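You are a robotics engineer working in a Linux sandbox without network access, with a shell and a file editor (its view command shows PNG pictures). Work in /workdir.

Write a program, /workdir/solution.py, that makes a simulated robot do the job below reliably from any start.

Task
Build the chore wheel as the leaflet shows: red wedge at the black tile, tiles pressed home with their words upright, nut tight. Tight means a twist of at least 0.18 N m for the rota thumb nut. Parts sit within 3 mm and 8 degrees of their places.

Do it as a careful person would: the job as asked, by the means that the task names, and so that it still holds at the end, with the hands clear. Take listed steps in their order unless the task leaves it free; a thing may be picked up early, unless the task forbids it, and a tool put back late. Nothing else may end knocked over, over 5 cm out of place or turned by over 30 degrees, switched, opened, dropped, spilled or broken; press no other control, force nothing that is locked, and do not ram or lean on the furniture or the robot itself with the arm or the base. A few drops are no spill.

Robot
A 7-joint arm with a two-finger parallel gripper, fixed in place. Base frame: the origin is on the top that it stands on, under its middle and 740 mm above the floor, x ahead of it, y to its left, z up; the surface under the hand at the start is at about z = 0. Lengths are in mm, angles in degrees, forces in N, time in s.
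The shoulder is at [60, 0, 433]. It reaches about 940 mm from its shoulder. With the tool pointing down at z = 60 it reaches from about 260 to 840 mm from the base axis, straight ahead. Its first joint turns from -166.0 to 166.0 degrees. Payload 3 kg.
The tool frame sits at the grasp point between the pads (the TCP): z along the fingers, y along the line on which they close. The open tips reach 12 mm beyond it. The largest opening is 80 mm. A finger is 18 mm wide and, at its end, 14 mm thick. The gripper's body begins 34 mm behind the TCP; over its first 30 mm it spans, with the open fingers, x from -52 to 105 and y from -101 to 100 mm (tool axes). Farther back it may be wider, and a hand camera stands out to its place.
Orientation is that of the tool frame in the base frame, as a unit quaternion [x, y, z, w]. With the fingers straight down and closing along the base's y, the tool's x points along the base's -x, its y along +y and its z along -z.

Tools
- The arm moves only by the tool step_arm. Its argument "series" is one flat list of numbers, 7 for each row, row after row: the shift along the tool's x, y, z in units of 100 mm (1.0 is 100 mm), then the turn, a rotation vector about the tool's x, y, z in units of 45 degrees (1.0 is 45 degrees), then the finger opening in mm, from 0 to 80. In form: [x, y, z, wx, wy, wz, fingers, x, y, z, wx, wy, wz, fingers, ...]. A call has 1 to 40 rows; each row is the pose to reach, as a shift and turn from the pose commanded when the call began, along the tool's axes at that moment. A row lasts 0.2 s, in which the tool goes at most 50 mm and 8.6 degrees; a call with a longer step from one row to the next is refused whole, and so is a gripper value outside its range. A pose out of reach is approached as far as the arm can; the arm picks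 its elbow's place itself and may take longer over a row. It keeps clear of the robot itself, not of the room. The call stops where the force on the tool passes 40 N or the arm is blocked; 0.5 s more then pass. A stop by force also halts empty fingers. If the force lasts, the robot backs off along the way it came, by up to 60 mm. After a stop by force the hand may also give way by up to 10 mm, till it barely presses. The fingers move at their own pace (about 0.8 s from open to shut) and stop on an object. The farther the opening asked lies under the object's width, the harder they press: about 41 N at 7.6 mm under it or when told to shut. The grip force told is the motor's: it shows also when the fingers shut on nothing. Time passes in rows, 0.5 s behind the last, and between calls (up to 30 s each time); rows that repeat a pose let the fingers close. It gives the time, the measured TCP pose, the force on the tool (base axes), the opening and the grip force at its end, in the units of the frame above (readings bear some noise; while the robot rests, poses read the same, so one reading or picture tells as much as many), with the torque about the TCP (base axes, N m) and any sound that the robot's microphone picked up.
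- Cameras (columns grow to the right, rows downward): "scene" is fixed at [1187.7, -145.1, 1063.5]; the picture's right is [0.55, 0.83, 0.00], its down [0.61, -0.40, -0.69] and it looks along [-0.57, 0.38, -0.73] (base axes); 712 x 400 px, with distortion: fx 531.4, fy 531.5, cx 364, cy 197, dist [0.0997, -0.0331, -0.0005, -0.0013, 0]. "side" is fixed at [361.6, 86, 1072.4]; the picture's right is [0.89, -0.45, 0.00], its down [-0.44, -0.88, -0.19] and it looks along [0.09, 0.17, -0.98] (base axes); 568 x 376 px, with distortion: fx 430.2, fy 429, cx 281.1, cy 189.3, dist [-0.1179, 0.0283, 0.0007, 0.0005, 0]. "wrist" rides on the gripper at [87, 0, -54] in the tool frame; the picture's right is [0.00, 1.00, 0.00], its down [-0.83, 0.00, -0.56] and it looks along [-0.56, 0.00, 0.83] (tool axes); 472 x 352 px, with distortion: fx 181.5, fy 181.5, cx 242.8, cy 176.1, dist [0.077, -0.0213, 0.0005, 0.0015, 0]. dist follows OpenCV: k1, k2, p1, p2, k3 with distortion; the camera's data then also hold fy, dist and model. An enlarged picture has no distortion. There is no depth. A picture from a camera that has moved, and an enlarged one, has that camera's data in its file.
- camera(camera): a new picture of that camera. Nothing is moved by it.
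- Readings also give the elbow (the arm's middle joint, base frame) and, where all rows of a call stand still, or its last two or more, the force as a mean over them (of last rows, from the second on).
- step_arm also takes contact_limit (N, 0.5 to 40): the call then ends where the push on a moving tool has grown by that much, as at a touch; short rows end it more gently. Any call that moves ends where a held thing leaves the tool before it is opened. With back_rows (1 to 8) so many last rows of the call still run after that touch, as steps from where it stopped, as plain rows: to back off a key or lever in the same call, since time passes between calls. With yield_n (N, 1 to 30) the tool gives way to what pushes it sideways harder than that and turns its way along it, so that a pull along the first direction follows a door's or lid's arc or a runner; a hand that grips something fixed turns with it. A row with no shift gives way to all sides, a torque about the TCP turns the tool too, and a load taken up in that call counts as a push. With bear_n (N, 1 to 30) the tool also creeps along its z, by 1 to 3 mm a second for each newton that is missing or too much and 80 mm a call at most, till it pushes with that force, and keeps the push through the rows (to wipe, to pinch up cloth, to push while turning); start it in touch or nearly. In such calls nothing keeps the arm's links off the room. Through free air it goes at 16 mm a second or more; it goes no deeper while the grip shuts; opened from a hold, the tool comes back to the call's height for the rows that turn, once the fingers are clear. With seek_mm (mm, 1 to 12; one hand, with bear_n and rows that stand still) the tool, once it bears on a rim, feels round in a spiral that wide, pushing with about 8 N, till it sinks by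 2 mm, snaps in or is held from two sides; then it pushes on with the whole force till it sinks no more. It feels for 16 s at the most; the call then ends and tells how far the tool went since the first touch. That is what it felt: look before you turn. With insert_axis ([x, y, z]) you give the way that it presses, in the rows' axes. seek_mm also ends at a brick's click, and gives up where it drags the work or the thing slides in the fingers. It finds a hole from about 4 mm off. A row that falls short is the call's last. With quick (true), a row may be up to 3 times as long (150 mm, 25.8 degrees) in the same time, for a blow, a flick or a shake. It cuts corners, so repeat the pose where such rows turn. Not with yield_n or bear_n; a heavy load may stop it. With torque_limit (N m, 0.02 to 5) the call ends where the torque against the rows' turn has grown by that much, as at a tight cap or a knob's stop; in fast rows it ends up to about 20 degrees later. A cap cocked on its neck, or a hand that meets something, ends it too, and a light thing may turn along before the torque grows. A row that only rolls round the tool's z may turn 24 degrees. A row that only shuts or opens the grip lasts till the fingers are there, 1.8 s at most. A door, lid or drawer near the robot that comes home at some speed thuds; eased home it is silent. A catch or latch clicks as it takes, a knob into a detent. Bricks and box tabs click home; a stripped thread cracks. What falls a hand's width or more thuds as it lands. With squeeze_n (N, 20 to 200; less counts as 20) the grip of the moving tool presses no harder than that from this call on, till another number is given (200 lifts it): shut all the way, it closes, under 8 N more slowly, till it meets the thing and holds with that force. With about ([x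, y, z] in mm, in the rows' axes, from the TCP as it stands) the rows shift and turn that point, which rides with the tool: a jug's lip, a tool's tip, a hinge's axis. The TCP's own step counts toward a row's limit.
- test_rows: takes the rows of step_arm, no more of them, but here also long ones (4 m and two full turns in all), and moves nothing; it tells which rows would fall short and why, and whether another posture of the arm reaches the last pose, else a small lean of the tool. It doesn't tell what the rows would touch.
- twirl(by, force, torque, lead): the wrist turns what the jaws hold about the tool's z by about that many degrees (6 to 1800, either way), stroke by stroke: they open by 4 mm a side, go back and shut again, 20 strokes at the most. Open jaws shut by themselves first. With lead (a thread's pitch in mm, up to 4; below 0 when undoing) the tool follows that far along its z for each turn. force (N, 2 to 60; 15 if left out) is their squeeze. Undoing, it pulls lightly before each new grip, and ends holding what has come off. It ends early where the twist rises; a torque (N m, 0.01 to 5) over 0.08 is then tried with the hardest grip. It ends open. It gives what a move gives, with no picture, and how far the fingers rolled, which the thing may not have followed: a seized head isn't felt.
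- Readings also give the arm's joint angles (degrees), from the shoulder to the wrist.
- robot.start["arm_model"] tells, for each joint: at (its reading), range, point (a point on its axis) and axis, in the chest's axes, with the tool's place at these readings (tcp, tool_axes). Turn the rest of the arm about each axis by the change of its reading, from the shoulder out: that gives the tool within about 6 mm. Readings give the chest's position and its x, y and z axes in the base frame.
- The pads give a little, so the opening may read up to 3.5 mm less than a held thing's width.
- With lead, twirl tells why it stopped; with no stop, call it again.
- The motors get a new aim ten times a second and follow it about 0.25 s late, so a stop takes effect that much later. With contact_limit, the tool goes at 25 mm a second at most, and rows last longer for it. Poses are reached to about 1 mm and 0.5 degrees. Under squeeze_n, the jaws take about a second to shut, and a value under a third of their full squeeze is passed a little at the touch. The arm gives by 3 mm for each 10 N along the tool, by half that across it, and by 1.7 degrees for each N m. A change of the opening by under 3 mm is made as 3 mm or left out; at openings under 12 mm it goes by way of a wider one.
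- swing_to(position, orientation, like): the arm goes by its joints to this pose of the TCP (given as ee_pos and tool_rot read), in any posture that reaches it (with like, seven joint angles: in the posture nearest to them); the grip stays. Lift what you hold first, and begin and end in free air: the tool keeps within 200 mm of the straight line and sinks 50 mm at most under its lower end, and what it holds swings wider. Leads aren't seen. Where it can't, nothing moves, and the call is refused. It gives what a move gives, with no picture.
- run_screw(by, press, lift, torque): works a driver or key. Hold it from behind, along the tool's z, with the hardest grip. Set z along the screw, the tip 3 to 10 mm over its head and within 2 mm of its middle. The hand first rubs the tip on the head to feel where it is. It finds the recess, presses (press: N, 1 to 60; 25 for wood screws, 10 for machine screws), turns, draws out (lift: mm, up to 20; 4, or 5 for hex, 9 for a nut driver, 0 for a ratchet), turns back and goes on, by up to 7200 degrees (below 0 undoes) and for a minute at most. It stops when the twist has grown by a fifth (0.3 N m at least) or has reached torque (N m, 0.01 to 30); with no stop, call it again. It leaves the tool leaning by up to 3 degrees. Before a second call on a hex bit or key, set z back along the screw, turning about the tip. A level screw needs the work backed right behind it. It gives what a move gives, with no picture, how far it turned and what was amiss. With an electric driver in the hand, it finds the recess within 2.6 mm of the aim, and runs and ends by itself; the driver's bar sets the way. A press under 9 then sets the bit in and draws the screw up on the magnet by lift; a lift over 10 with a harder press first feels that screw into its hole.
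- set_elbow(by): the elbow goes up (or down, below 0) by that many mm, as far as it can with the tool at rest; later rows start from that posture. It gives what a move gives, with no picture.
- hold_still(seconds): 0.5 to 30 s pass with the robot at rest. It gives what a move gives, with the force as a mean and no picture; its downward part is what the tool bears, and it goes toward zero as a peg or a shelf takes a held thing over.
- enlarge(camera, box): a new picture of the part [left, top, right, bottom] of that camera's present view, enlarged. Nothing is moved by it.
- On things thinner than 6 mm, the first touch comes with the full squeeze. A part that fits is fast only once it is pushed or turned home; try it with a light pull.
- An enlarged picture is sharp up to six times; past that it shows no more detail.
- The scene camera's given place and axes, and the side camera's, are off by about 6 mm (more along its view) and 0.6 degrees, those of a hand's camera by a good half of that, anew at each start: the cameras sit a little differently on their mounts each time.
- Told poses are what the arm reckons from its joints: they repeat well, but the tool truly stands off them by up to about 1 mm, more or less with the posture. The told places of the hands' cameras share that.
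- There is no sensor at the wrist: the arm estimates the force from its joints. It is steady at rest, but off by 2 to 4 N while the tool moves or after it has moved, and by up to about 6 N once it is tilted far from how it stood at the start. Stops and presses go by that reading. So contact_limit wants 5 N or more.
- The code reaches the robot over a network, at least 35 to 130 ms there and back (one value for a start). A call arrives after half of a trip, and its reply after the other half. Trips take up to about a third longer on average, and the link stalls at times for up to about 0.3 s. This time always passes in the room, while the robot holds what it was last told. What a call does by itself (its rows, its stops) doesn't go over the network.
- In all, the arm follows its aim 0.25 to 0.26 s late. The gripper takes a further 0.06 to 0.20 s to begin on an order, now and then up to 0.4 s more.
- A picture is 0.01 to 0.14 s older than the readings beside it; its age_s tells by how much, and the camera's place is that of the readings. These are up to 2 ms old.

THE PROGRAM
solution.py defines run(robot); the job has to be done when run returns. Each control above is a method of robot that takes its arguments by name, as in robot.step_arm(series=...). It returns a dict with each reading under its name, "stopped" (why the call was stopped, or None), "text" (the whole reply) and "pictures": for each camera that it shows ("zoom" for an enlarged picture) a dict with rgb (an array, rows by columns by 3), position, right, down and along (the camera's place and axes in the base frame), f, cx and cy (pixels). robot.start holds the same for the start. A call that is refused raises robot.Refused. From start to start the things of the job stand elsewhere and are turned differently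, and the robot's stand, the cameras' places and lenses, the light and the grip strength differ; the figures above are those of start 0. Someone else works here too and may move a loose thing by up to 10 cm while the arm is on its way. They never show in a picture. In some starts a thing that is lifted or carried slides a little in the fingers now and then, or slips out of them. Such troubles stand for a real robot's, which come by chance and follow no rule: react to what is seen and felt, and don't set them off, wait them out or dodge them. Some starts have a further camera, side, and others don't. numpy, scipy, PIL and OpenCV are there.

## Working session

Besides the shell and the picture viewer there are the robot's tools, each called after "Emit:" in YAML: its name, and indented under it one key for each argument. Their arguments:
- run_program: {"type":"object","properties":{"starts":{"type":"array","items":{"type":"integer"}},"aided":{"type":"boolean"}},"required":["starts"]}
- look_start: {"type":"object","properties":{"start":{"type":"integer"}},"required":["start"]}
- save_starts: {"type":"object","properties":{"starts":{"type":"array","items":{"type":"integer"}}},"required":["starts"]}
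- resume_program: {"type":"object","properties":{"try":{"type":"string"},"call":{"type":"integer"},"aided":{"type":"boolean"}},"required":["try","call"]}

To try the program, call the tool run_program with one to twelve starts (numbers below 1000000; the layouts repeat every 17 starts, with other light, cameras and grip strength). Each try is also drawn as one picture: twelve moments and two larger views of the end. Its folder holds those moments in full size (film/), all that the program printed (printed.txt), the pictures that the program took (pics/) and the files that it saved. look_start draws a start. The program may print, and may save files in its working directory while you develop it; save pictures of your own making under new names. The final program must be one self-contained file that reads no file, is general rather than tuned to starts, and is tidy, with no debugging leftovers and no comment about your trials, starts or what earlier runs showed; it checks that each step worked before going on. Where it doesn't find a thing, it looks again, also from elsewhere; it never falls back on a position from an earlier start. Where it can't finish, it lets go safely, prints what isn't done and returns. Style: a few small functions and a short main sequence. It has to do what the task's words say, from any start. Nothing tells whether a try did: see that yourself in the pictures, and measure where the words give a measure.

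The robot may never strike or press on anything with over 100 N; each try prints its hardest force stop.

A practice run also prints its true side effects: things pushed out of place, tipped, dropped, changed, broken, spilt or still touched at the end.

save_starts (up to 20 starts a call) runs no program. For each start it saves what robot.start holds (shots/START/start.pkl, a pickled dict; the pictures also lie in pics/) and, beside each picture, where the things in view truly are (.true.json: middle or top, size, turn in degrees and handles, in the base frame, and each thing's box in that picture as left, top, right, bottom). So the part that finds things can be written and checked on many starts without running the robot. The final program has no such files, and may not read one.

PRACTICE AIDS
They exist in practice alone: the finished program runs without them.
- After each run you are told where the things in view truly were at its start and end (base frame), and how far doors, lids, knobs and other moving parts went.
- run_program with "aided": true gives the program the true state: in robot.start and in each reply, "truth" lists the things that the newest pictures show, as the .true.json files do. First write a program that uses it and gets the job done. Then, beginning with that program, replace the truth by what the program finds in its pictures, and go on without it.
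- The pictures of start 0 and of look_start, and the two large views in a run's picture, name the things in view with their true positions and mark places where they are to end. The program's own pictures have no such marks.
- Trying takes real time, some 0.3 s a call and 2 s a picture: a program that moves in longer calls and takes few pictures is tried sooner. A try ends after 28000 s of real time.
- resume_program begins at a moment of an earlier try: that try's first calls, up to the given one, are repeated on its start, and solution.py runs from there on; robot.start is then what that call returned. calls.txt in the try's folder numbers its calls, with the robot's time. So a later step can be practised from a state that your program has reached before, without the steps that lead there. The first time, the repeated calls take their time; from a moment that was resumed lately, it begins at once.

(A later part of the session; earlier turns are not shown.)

```bash
cd /workdir && cat build.sh && cat src/a_geom.py src/a2_parts.py
```

```text
cd /workdir; cat src/a_geom.py src/a2_parts.py src/b_vision.py $(ls src/b2_*.py 2>/dev/null) src/c_arm.py src/d_job.py ${1:-src/z_dev.py} > solution.py; python3 -c "import solution"
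"""Builds the chore wheel: tiles, spacer, disc, wedges, hub cap and thumb nut, in that order.

Poses are 4 x 4 matrices in the base frame (mm, degrees). A part's own frame lies in the
middle of its underside, z up; the board's lies under its stud, a wedge's on the wheel's axis.
"""
import cv2
import numpy as np
from numpy.linalg import inv, norm
from scipy import ndimage
from scipy.spatial.transform import Rotation


class Trouble(Exception):
    """A step did not go as it should."""


# ---------------------------------------------------------------- poses

def frame(place=(0, 0, 0), axes=np.eye(3)):
    pose = np.eye(4)
    pose[:3, :3], pose[:3, 3] = axes, place
    return pose


def at(x=0, y=0, z=0, yaw=0):
    return frame((x, y, z), Rotation.from_euler("z", yaw, degrees=True).as_matrix())


def twist(six):
    """The pose for a shift and a rotation vector."""
    return frame(six[:3], Rotation.from_rotvec(six[3:], degrees=True).as_matrix())


def untwist(pose):
    return np.r_[pose[:3, 3], Rotation.from_matrix(pose[:3, :3]).as_rotvec(degrees=True)]


def tool_at(place, yaw, lean=0):
    """The tool pointing down; it leans, with its camera on the upper side, towards yaw."""
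    return frame(place, Rotation.from_euler("ZY", [yaw, 180 + lean], degrees=True).as_matrix())


def apply(pose, points):
    return points @ pose[:3, :3].T + pose[:3, 3]


def between(a, b, share):
    return a @ twist(untwist(inv(a) @ b) * share)


def gap(a, b):
    """Distance and angle between two poses."""
    six = untwist(inv(a) @ b)
    return norm(six[:3]), norm(six[3:])


def wrap(angle, period=360):
    return (angle + period / 2) % period - period / 2


def yaw_of(pose):
    return np.degrees(np.arctan2(-pose[0, 1], pose[1, 1]))


def tilt_of(pose):
    return np.degrees(np.arccos(min(1, abs(pose[2, 2]))))


# ---------------------------------------------------------------- shapes

def circle(radius, x=0, y=0, corners=36):
    angles = np.arange(corners) * 2 * np.pi / corners
    return np.c_[x + radius * np.cos(angles), y + radius * np.sin(angles)]


def oblong(width, depth, x=0, y=0, rounding=0):
    signs = np.array([[1, 1], [-1, 1], [-1, -1], [1, -1]])
    corners = signs * [width / 2 - rounding, depth / 2 - rounding] + [x, y]
    if not rounding:
        return corners
    ring = circle(rounding, corners=12)
    return np.array([corners[k] + ring[(3 * k + j) % 12] for k in range(4) for j in range(4)])


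def side_normals(outline):
    sides = np.roll(outline, -1, 0) - outline
    return np.c_[sides[:, 1], -sides[:, 0], np.zeros(len(sides))] / norm(sides, axis=1)[:, None]


class Shape:
    """Convex prisms, and points along the edges that a camera can see of them.

    An edge point holds its place, its direction, the normals of the two faces that meet
    there, whether it shows while both of them face the camera, and the size of its bevel.
    """

    def __init__(self, bevel=0):
        self.solids, self.edges, self.bevel = [], np.zeros((0, 14)), bevel

    def solid(self, outline, low, high):
        normals = side_normals(outline)
        self.solids.append((np.vstack([normals, [0, 0, 1], [0, 0, -1]]),
                            np.r_[(normals[:, :2] * outline).sum(1), high, -low]))
        return self

    def line(self, a, b, face, other, step, crease=False):
        count = max(1, round(norm(b - a) / step))
        points = a + (np.arange(count)[:, None] + 0.5) / count * (b - a)
        rest = np.r_[(b - a) / norm(b - a), face, other, crease, self.bevel * (np.dot(face, other) < 0.3)]
        self.edges = np.vstack([self.edges, np.c_[points, np.tile(rest, (count, 1))]])

    def rim(self, outline, z, up, step=2, hole=False, crease=False):
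        normals = side_normals(outline) * (-1 if hole else 1)
        for a, b, normal in zip(outline, np.roll(outline, -1, 0), normals):
            self.line(np.r_[a, z], np.r_[b, z], normal, [0, 0, up], step, crease)
        return self

    def prism(self, outline, low, high, step=2, crease=True):
        normals = side_normals(outline)
        for k, corner in enumerate(outline):
            self.line(np.r_[corner, low], np.r_[corner, high], normals[k], normals[k - 1], step)
        self.rim(outline, high, 1, step, crease=crease).rim(outline, low, -1, step)
        return self.solid(outline, low, high)

    def add(self, other, pose):
        for normals, offsets in other.solids:
            normals = normals @ pose[:3, :3].T
            self.solids.append((normals, offsets + normals @ pose[:3, 3]))
        vectors = [other.edges[:, k:k + 3] @ pose[:3, :3].T for k in (3, 6, 9)]
        moved = np.column_stack([apply(pose, other.edges[:, :3]), *vectors, other.edges[:, 12:]])
        self.edges = np.vstack([self.edges, moved])
        return self

    def distance(self, points):
        """About how far the nearest of the points is from the shape; below 0 inside it."""
        return min((points @ normals.T - offsets).max(1).min() for normals, offsets in self.solids)

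    def hides(self, points, eye, margin):
        hidden = np.zeros(len(points), bool)
        for normals, offsets in self.solids:
            slope = (eye - points) @ normals.T
            cut = (offsets + margin - points @ normals.T) / np.where(abs(slope) < 1e-9, 1e-9, slope)
            enters = np.where(slope <= -1e-9, cut, 0).max(1).clip(0)
            hidden |= enters < np.where(slope > -1e-9, cut, 1).min(1).clip(None, 1)
        return hidden

    def edges_seen_from(self, eye):
        """The places and directions of the edge points that show from there."""
        points, directions, face, other, crease, bevel = np.split(self.edges, [3, 6, 9, 12, 13], axis=1)
        first, second = (((eye - points) * normal).sum(1, keepdims=True) for normal in (face, other))
        shown = ((first * second < 0) | (first > 0) & (crease > 0))[:, 0]
        shown[shown] = ~self.hides(points[shown], eye, -0.3)
        inward = np.where(first * second > 0, (face + other) / 2, np.where(abs(first) > abs(second), face, other))
        return (points - bevel * inward)[shown], directions[shown]


BOARD_TOP, SOCKET_TOP, STUD_TOP = 18, 24, 82
SOCKETS = {"purple tile": (-94, -70), "green tile": (94, -70), "black tile": (0, 97)}
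KNOB_RADIUS = 35.5


def board_shape():
    shape = Shape().prism(oblong(263.4, 243.4, 0, 20, 14), 0, BOARD_TOP, 7, crease=False)
    for x, y in SOCKETS.values():
        for outline, hole in ((oblong(62.1, 30, x, y), False), (oblong(57.3, 25.5, x, y), True)):
            shape.rim(outline, SOCKET_TOP, 1, 3, hole).rim(outline, BOARD_TOP, -1, 3, hole)
        for side in (-1, 1):
            shape.solid(oblong(62.1, 2.25, x, y + side * 13.875), BOARD_TOP, SOCKET_TOP)
            shape.solid(oblong(2.4, 30, x + side * 29.85, y), BOARD_TOP, SOCKET_TOP)
    return shape.prism(circle(3.75, corners=24), BOARD_TOP, STUD_TOP - 0.5, 1.5, crease=False)


def disc_shape():
    shape = Shape().rim(circle(70, corners=72), 11.3, 1, 6, crease=True)
    shape.rim(circle(70, corners=72), 0, -1, 6).solid(circle(70), 0, 5.8)
    shape.rim(circle(66.2, corners=72), 11.3, 1, 6, hole=True, crease=True)
    for yaw in (0, 120, 240):
        shape.prism(oblong(3, 52, 0, -40) @ at(yaw=yaw)[:2, :2].T, 5.8, 11.2, 3)
    shape.prism(circle(14.05, corners=24), 5.8, 38.2)
    return shape.rim(circle(4.25, corners=16), 38.2, 1, hole=True, crease=True)


def wedge_shape():
    angles = np.radians(np.linspace(31.3, 148.7, 13))
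    outline = np.vstack([65.55 * np.c_[np.cos(angles), np.sin(angles)], [-22.8, 14.85], [22.8, 14.85]])
    return Shape().prism(outline, 0, 10).prism(circle(6.6, 0, KNOB_RADIUS, 20), 10, 26)


def round_shape(radius, height, hole=0):
    shape = Shape().prism(circle(radius), 0, height)
    return shape.rim(circle(hole, corners=24), height, 1, hole=True, crease=True) if hole else shape


def hand_boxes(opening):
    """Fingers, palm, back plate, camera and wrist: width, depth, x, y, low, high in tool axes."""
    fingers = [box for side in (-1, 1) for box in (
        (18, 14.5, 0, side * (opening / 2 + 7.25), -6, 12),
        (20, 14, 0, side * (opening / 2 + 14), -14, -6),
        (21, 16, 0, side * (opening / 2 + 19), -34, -14))]
    return fingers + [(42, 200, 0, 0, -55, -34), (62, 204, 0, 0, -130, -55), (24, 38, -40, 0, -98, -58),
                      (16, 30, 82, 0, -84, -57), (24, 30, 101, 0, -78, -46), (92, 92, 0, 0, -290, -130)]


def hand_points(opening):
    grids = []
    for width, depth, x, y, low, high in hand_boxes(opening):
        spans = (x - width / 2, x + width / 2), (y - depth / 2, y + depth / 2), (low, high)
        step = 4.5 if depth < 20 else 12 if low > -140 else 40
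        ticks = [np.linspace(a, b, int((b - a) / step) + 2) for a, b in spans]
        grids.append(np.stack(np.meshgrid(*ticks), -1).reshape(-1, 3))
    return np.vstack(grids)


def hand_shape(opening):
    shape = Shape()
    for width, depth, x, y, low, high in hand_boxes(opening)[:7]:
        shape.solid(oblong(width, depth, x, y), low, high)
    return shape


SHOULDER = np.array([60, 0])
STAND = Shape().solid(oblong(347, 347, -26.5, 43.5), 68, 100).solid(circle(72, *SHOULDER, 16), 100, 500)


# ---------------------------------------------------------------- the kit

class Part:
    """seat: its place on the board; entry: how far above that it begins to fit;
    tips: how high above its underside the finger tips stay; grips: (yaw, width) pairs;
    period: the turn after which it is the same again, 0 for any."""

    def __init__(self, shape, seat, entry, tips, grips, period=360, handle=(0, 0)):
        self.shape, self.seat, self.entry, self.tips = shape, seat, entry, tips
        self.grips, self.period, self.handle = grips, period, handle

    def corners(self, margin=0):
        points = self.shape.edges[:, :3]
        spans = zip(points.min(0) - margin, points.max(0) + margin)
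        return np.stack(np.meshgrid(*spans), -1).reshape(-1, 3)


def all_round(width, step=15):
    return [(yaw, width) for yaw in range(0, 360, step)]


def tile(name):
    return Part(Shape(0.55).prism(oblong(56, 24), 0, 18, 1.5), at(*SOCKETS[name], BOARD_TOP), 6, 9.5,
                [(90, 56), (270, 56), (0, 24), (180, 24)])


def wedge(yaw):
    return Part(wedge_shape(), at(z=33, yaw=yaw), 6, 12,
                [(turn, 13) for turn in (90, 270, 65, 115, 245, 295)], handle=(0, KNOB_RADIUS))


BOARD = board_shape()
PARTS = {
    "purple tile": tile("purple tile"),
    "green tile": tile("green tile"),
    "black tile": tile("black tile"),
    "spacer": Part(round_shape(20.1, 10, 4.35), at(z=BOARD_TOP), 64, 1.5, all_round(40), 0),
    "disc": Part(disc_shape(), at(z=28), 54, 20, all_round(28, 30), 120),
    "blue wedge": wedge(120),
    "yellow wedge": wedge(-120),
    "red wedge": wedge(0),
    "cap": Part(round_shape(21.5, 26, 4.4), at(z=45), 21, 16.5, all_round(43), 0),
    "nut": Part(round_shape(14.8, 16), at(z=71), 11, 4, all_round(30), 0),
}
```

```bash
cd /workdir && cat src/b_vision.py src/c_arm.py
```

```text
# ---------------------------------------------------------------- pictures

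def project(picture, points):
    """Pixels of points given in the camera's axes; far off the picture for those out of its sight."""
    x, y = (points[..., k] / np.maximum(points[..., 2], 1e-3) for k in (0, 1))
    square = x * x + y * y
    k1, k2, p1, p2, k3 = picture.get("dist", np.zeros(5))
    gain = 1 + k1 * square + k2 * square ** 2 + k3 * square ** 3
    u = x * gain + 2 * p1 * x * y + p2 * (square + 2 * x * x)
    v = y * gain + 2 * p2 * x * y + p1 * (square + 2 * y * y)
    pixels = np.stack([picture["f"] * u + picture["cx"], picture.get("fy", picture["f"]) * v + picture["cy"]], -1)
    return np.where((square < 2.9)[..., None], pixels, 3000 * np.sign(np.stack([x, y], -1)))


def sample(image, pixels):
    return cv2.remap(image, pixels.astype(np.float32), None, cv2.INTER_LINEAR, borderMode=cv2.BORDER_REPLICATE)


class View:
    """A picture with its camera, and the hand (a shape and its pose) where that is in the way."""

    def __init__(self, picture, hand=()):
        self.picture, self.rgb, self.hand = picture, picture["rgb"], list(hand)
        self.pose = frame(picture["position"], np.array([picture[k] for k in ("right", "down", "along")]).T)
        smooth = cv2.GaussianBlur(16 * np.sqrt(self.rgb.astype(np.float32) + 4), (0, 0), 1)
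        self.slopes = [cv2.Sobel(smooth, cv2.CV_32F, k, 1 - k) / 8 for k in (1, 0)]
        self.grain = np.median(norm(self.slopes[0], axis=2))

    def pixels(self, points, pose=np.eye(4)):
        return project(self.picture, apply(inv(self.pose) @ pose, points))

    def shows(self, pixels, border=4):
        return ((pixels > border) & (pixels < np.array(self.rgb.shape[1::-1]) - 1 - border)).all(-1)

    def outline(self, shape, pose, blockers):
        """The shape's edge points that are in sight, and the way across each edge in the picture."""
        eye = inv(pose) @ self.pose[:, 3]
        points, directions = shape.edges_seen_from(eye[:3])
        pixels = self.pixels(points, pose)
        seen = self.shows(pixels)
        for other, place in list(blockers) + self.hand:
            local = inv(place) @ pose
            seen[seen] = ~other.hides(apply(local, points[seen]), (local @ eye)[:3], 0.3)
        along = (self.pixels(points + 0.1 * directions, pose) - pixels)[seen]
        return points[seen], along[:, ::-1] * [1, -1] / (norm(along, axis=1)[:, None] + 1e-9)

    def edges_across(self, pixels, across, half):
        """On lines across the pixels: how clear an edge lies at each step (0 to 1), and just where."""
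        steps = np.arange(-half - 1, half + 2)
        probes = pixels[:, None] + steps[:, None] * across[:, None]
        along = (across[:, ::-1] * [1, -1])[:, None]
        slope = sum(sample(self.slopes[k], probes + side * along) * across[:, k, None, None].astype(np.float32)
                    for k in (0, 1) for side in (-2.5, 0, 2.5)) / 3
        strength = norm(slope, axis=2)
        sharp = norm(slope - 0.8 * ndimage.median_filter(slope, (1, 11, 1)), axis=2)[:, 1:-1]
        before, middle, after = strength[:, :-2], strength[:, 1:-1], strength[:, 2:]
        merit = (middle >= before) * (middle > after) * sharp ** 2 / (sharp ** 2 + (2.5 * self.grain + 0.5) ** 2)
        return merit, steps[1:-1] + (0.5 * (before - after) / (before - 2 * middle + after - 1e-9)).clip(-0.5, 0.5)


def best_change(merit, slope, values, spreads, share, sharpest):
    """The change of the values that moves most edge points onto edges: a swarm search."""
    chance, half = np.random.default_rng(0), merit.shape[1] // 2
    rows = np.arange(len(merit)) * merit.shape[1]
    kept = np.zeros((1, len(values)))
    for stage, blur in enumerate(np.geomspace(max(half / 7, 1.5), max(sharpest, 1), 5)):
        hill = -0.5 * (np.arange(-int(2 * blur), int(2 * blur) + 1)[None] / blur) ** 2
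        eased = ndimage.grey_dilation(merit, structure=0.6 * hill).ravel()
        jitter = chance.normal(size=(1500, len(values))) * spreads * share * 0.45 ** stage
        tried = np.vstack([kept, kept[np.arange(1500) % len(kept)] + jitter])
        steps = (tried.astype(np.float32) @ slope.T.astype(np.float32) + (half + 0.5)).astype(int)
        score = 60 * eased[rows + steps.clip(0, 2 * half)].mean(1) - 0.5 * (((values + tried) / spreads) ** 2).sum(1)
        kept = tried[np.argsort(-score)[:50]]
    return kept[0]


def least_squares_change(merit, offsets, slope, values, spreads, weight):
    """The change that fits the nearest edges best; offsets and slope count in standard errors."""
    change = np.zeros(len(values))
    for _ in range(5):
        trust = merit * np.exp(-0.5 * ((offsets - (slope @ change)[:, None]) / 2.5) ** 2)
        nearest = np.arange(len(merit)), trust.argmax(1)
        pull = slope.T * trust[nearest] * weight / len(merit)
        change = np.linalg.solve(pull @ slope + np.diag(spreads ** -2), pull @ offsets[nearest] - values / spreads ** 2)
    return change, trust[nearest].mean()


def fit(views, shape, poses_for, spreads, blockers=(), shares=(1, 0.3, 0, 0)):
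    """The values that lay the shape's edges on those of the pictures, and how well they lie (0 to 1).

    poses_for gives the shape's pose in each view; spreads say how far each value may stray from 0.
    """
    spreads = np.asarray(spreads, float)
    values, support = np.zeros(len(spreads)), 0
    for share in shares:
        nudged = [poses_for(values + nudge) for nudge in 1e-3 * np.eye(len(values))]
        lines, slopes, errors = [], [], []
        for k, (view, pose) in enumerate(zip(views, poses_for(values))):
            points, across = view.outline(shape, pose, blockers)
            if len(points) > 10:
                pixels = view.pixels(points, pose)
                lines.append((view, pixels, across))
                slopes.append([((view.pixels(points, poses[k]) - pixels) * across).sum(1) * 1e3 for poses in nudged])
                scale = view.picture["f"] / norm(apply(pose, points) - view.pose[:3, 3], axis=1)
                errors.append(np.hypot(0.15 * scale, 0.45))
        if not lines:
            return values, 0
        slope, error = np.hstack(slopes).T, np.concatenate(errors)[:, None]
        half = int(min(2.5 * share * np.percentile(norm(slope * spreads, axis=1), 95) + 7, 80))
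        merit, offsets = map(np.vstack, zip(*(view.edges_across(*line, half) for view, *line in lines)))
        if share:
            values = values + best_change(merit, slope, values, spreads, share, 1.5 * error.mean())
        else:
            change, support = least_squares_change(merit, offsets / error, slope / error, values, spreads, 25 * len(lines))
            values = values + change
    return values, support


def refine(views, shape, guess, spreads, pivot=None, blockers=(), **options):
    """The shape's pose near the guess; it may shift along and turn about the pivot's axes."""
    pivot = guess if pivot is None else pivot

    def moved(six):
        return pivot @ twist(six) @ inv(pivot) @ guess

    six, support = fit(views, shape, lambda six: [moved(six)] * len(views), spreads, blockers, **options)
    return moved(six), support


# ---------------------------------------------------------------- the arm

def raised(pose, by):
    return at(z=by) @ pose


def backed(pose, by):
    return pose @ at(z=-by)


def polar(pose):
    """Radius, bearing and height about the shoulder, and the tool's yaw within the wrist's range."""
    x, y = pose[:2, 3] - SHOULDER
    bearing = np.degrees(np.arctan2(y, x))
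    return np.array([np.hypot(x, y), bearing, pose[2, 3], bearing + 45 + wrap(yaw_of(pose) - bearing - 45)])


def straight(start, *goals, step=30):
    way = [start]
    for goal in goals:
        distance, angle = gap(way[-1], goal)
        count = int(max(distance / step, angle / 7)) + 1
        way += [between(way[-1], goal, k / count) for k in range(1, count + 1)]
    return way[1:]


def arc(a, b):
    """An eased way round the robot's base from a to b."""
    start, end = polar(a), polar(b)
    leans = [frame(axes=(at(yaw=-yaw_of(pose)) @ pose)[:3, :3]) for pose in (a, b)]
    turn = abs(end[3] - start[3]) + gap(*leans)[1]
    count = int(max(gap(a, b)[0] / 24, turn / 5.2)) + 2
    way = []
    for time in np.arange(1, count + 1) / count:
        share = time - 0.4 * np.sin(2 * np.pi * time) / (2 * np.pi)
        radius, bearing, height, yaw = start + share * (end - start)
        way.append(at(*SHOULDER + radius * at(yaw=bearing)[:2, 0], height, yaw) @ between(*leans, share))
    return way


def way_up(pose, height):
    """Up from a pose near the table, and out from whatever the tool leans under."""
    way = [raised(pose, 10)]
    if tilt_of(pose) > 10 and STAND.distance(raised(pose, 85 - pose[2, 3])[None, :3, 3]) < 130 > pose[2, 3] + 30:
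        way.append(backed(way[-1], 60))
    return way + [raised(way[-1], max(height - way[-1][2, 3], 0))]


def route(start, goal, height):
    """Up to the height, round to the goal, and down."""
    out, back = ([pose] if pose[2, 3] > height - 25 else way_up(pose, height) for pose in (start, goal))
    return straight(start, *out) + arc(out[-1], back[-1]) + straight(*back[::-1], goal)


class Arm:
    """Moves in the base frame, and pictures of the hand's camera."""

    def __init__(self, robot):
        self.robot, self.opening, self.heard = robot, 80, ""
        self.read(robot.start)
        self.aim = self.pose
        self.lens = robot.start["pictures"]["wrist"]
        self.camera = inv(self.pose) @ View(self.lens).pose

    def read(self, reply):
        self.reply, self.width = reply, reply["width"]
        self.pose = frame(reply["ee_pos"], Rotation.from_quat(reply["tool_rot"]).as_matrix())
        self.heard += "".join(line for line in reply["text"].splitlines() if line.startswith("heard"))
        return reply

    def rows(self, way):
        series, last = [], np.zeros(3)
        for pose in way:
            six = untwist(inv(self.aim) @ pose)
            axis = six[3:] / (norm(six[3:]) + 1e-9)
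            last = min((six[3:] + turn * axis for turn in (0, -360, 360)), key=lambda same: norm(same - last))
            series += [*(six[:3] / 100).tolist(), *(last / 45).tolist(), float(self.opening)]
        return series

    def reaches(self, way):
        kept = way[::-max(3, len(way) // 40 + 1)][::-1]
        try:
            return "every row is in reach" in self.robot.test_rows(series=self.rows(kept))["text"]
        except self.robot.Refused:
            return False

    def follow(self, way, settle=3, **options):
        """Runs through the poses and lets the arm settle; tells why it stopped early, if it did."""
        poses = straight(self.aim, *way, step=45) + way[-1:] * settle
        for first in range(0, len(poses), 40):
            part = poses[first:first + 40]
            stopped = self.read(self.robot.step_arm(series=self.rows(part), **options))["stopped"]
            self.aim = self.pose if stopped or "bear_n" in options else part[-1]
            if stopped:
                return stopped

    def go(self, way, within=3):
        """A move through free air."""
        for _ in range(3):
            stopped = self.follow(way)
            if stopped:
                raise Trouble(stopped)
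            self.aim = between(self.aim, self.pose, 1 if gap(self.aim, self.pose)[0] > 1.2 else 0.4)
            miss = gap(self.pose, way[-1])[0]
            if miss < within:
                return
            if miss > 25:
                break
            way = way[-1:]
        if miss > 4:
            raise Trouble("the arm fell short")

    def feel(self, target, step=3, limit=7):
        """Goes straight towards the target, slowly, till it is there or a touch holds it up."""
        for _ in range(6):
            before = self.pose
            stopped = self.follow(straight(self.aim, target, step=step), settle=0, contact_limit=limit)
            if stopped and "left the tool" in stopped:
                raise Trouble(stopped)
            if not stopped or gap(before, self.pose)[0] < 1:
                break

    def grip(self, opening):
        self.opening = min(opening, 80)
        self.follow([self.aim], settle=1)

    def look(self, points=None):
        """An enlarged picture of the hand's camera that takes in the points, or nearly all it sees."""
        size = np.array(self.lens["rgb"].shape[1::-1])
        low, high = np.zeros(2), size * [1, 0.84]
        if points is not None:
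            pixels = project(self.lens, apply(inv(self.pose @ self.camera), points))
            low, high = pixels.min(0).clip(0, size), pixels.max(0).clip(0, size)
        half = size * np.clip(((high - low) / size).max(), 1 / 6, 0.84) / 2
        middle = ((low + high) / 2).clip(half, size - half)
        reply = self.robot.enlarge(camera="wrist", box=[int(v) for v in (*middle - half, *middle + half)])
        view = View(reply["pictures"]["zoom"], [(hand_shape(self.width + 2.5), self.pose), (STAND, np.eye(4))])
        view.pose = self.pose @ self.camera
        return view
```

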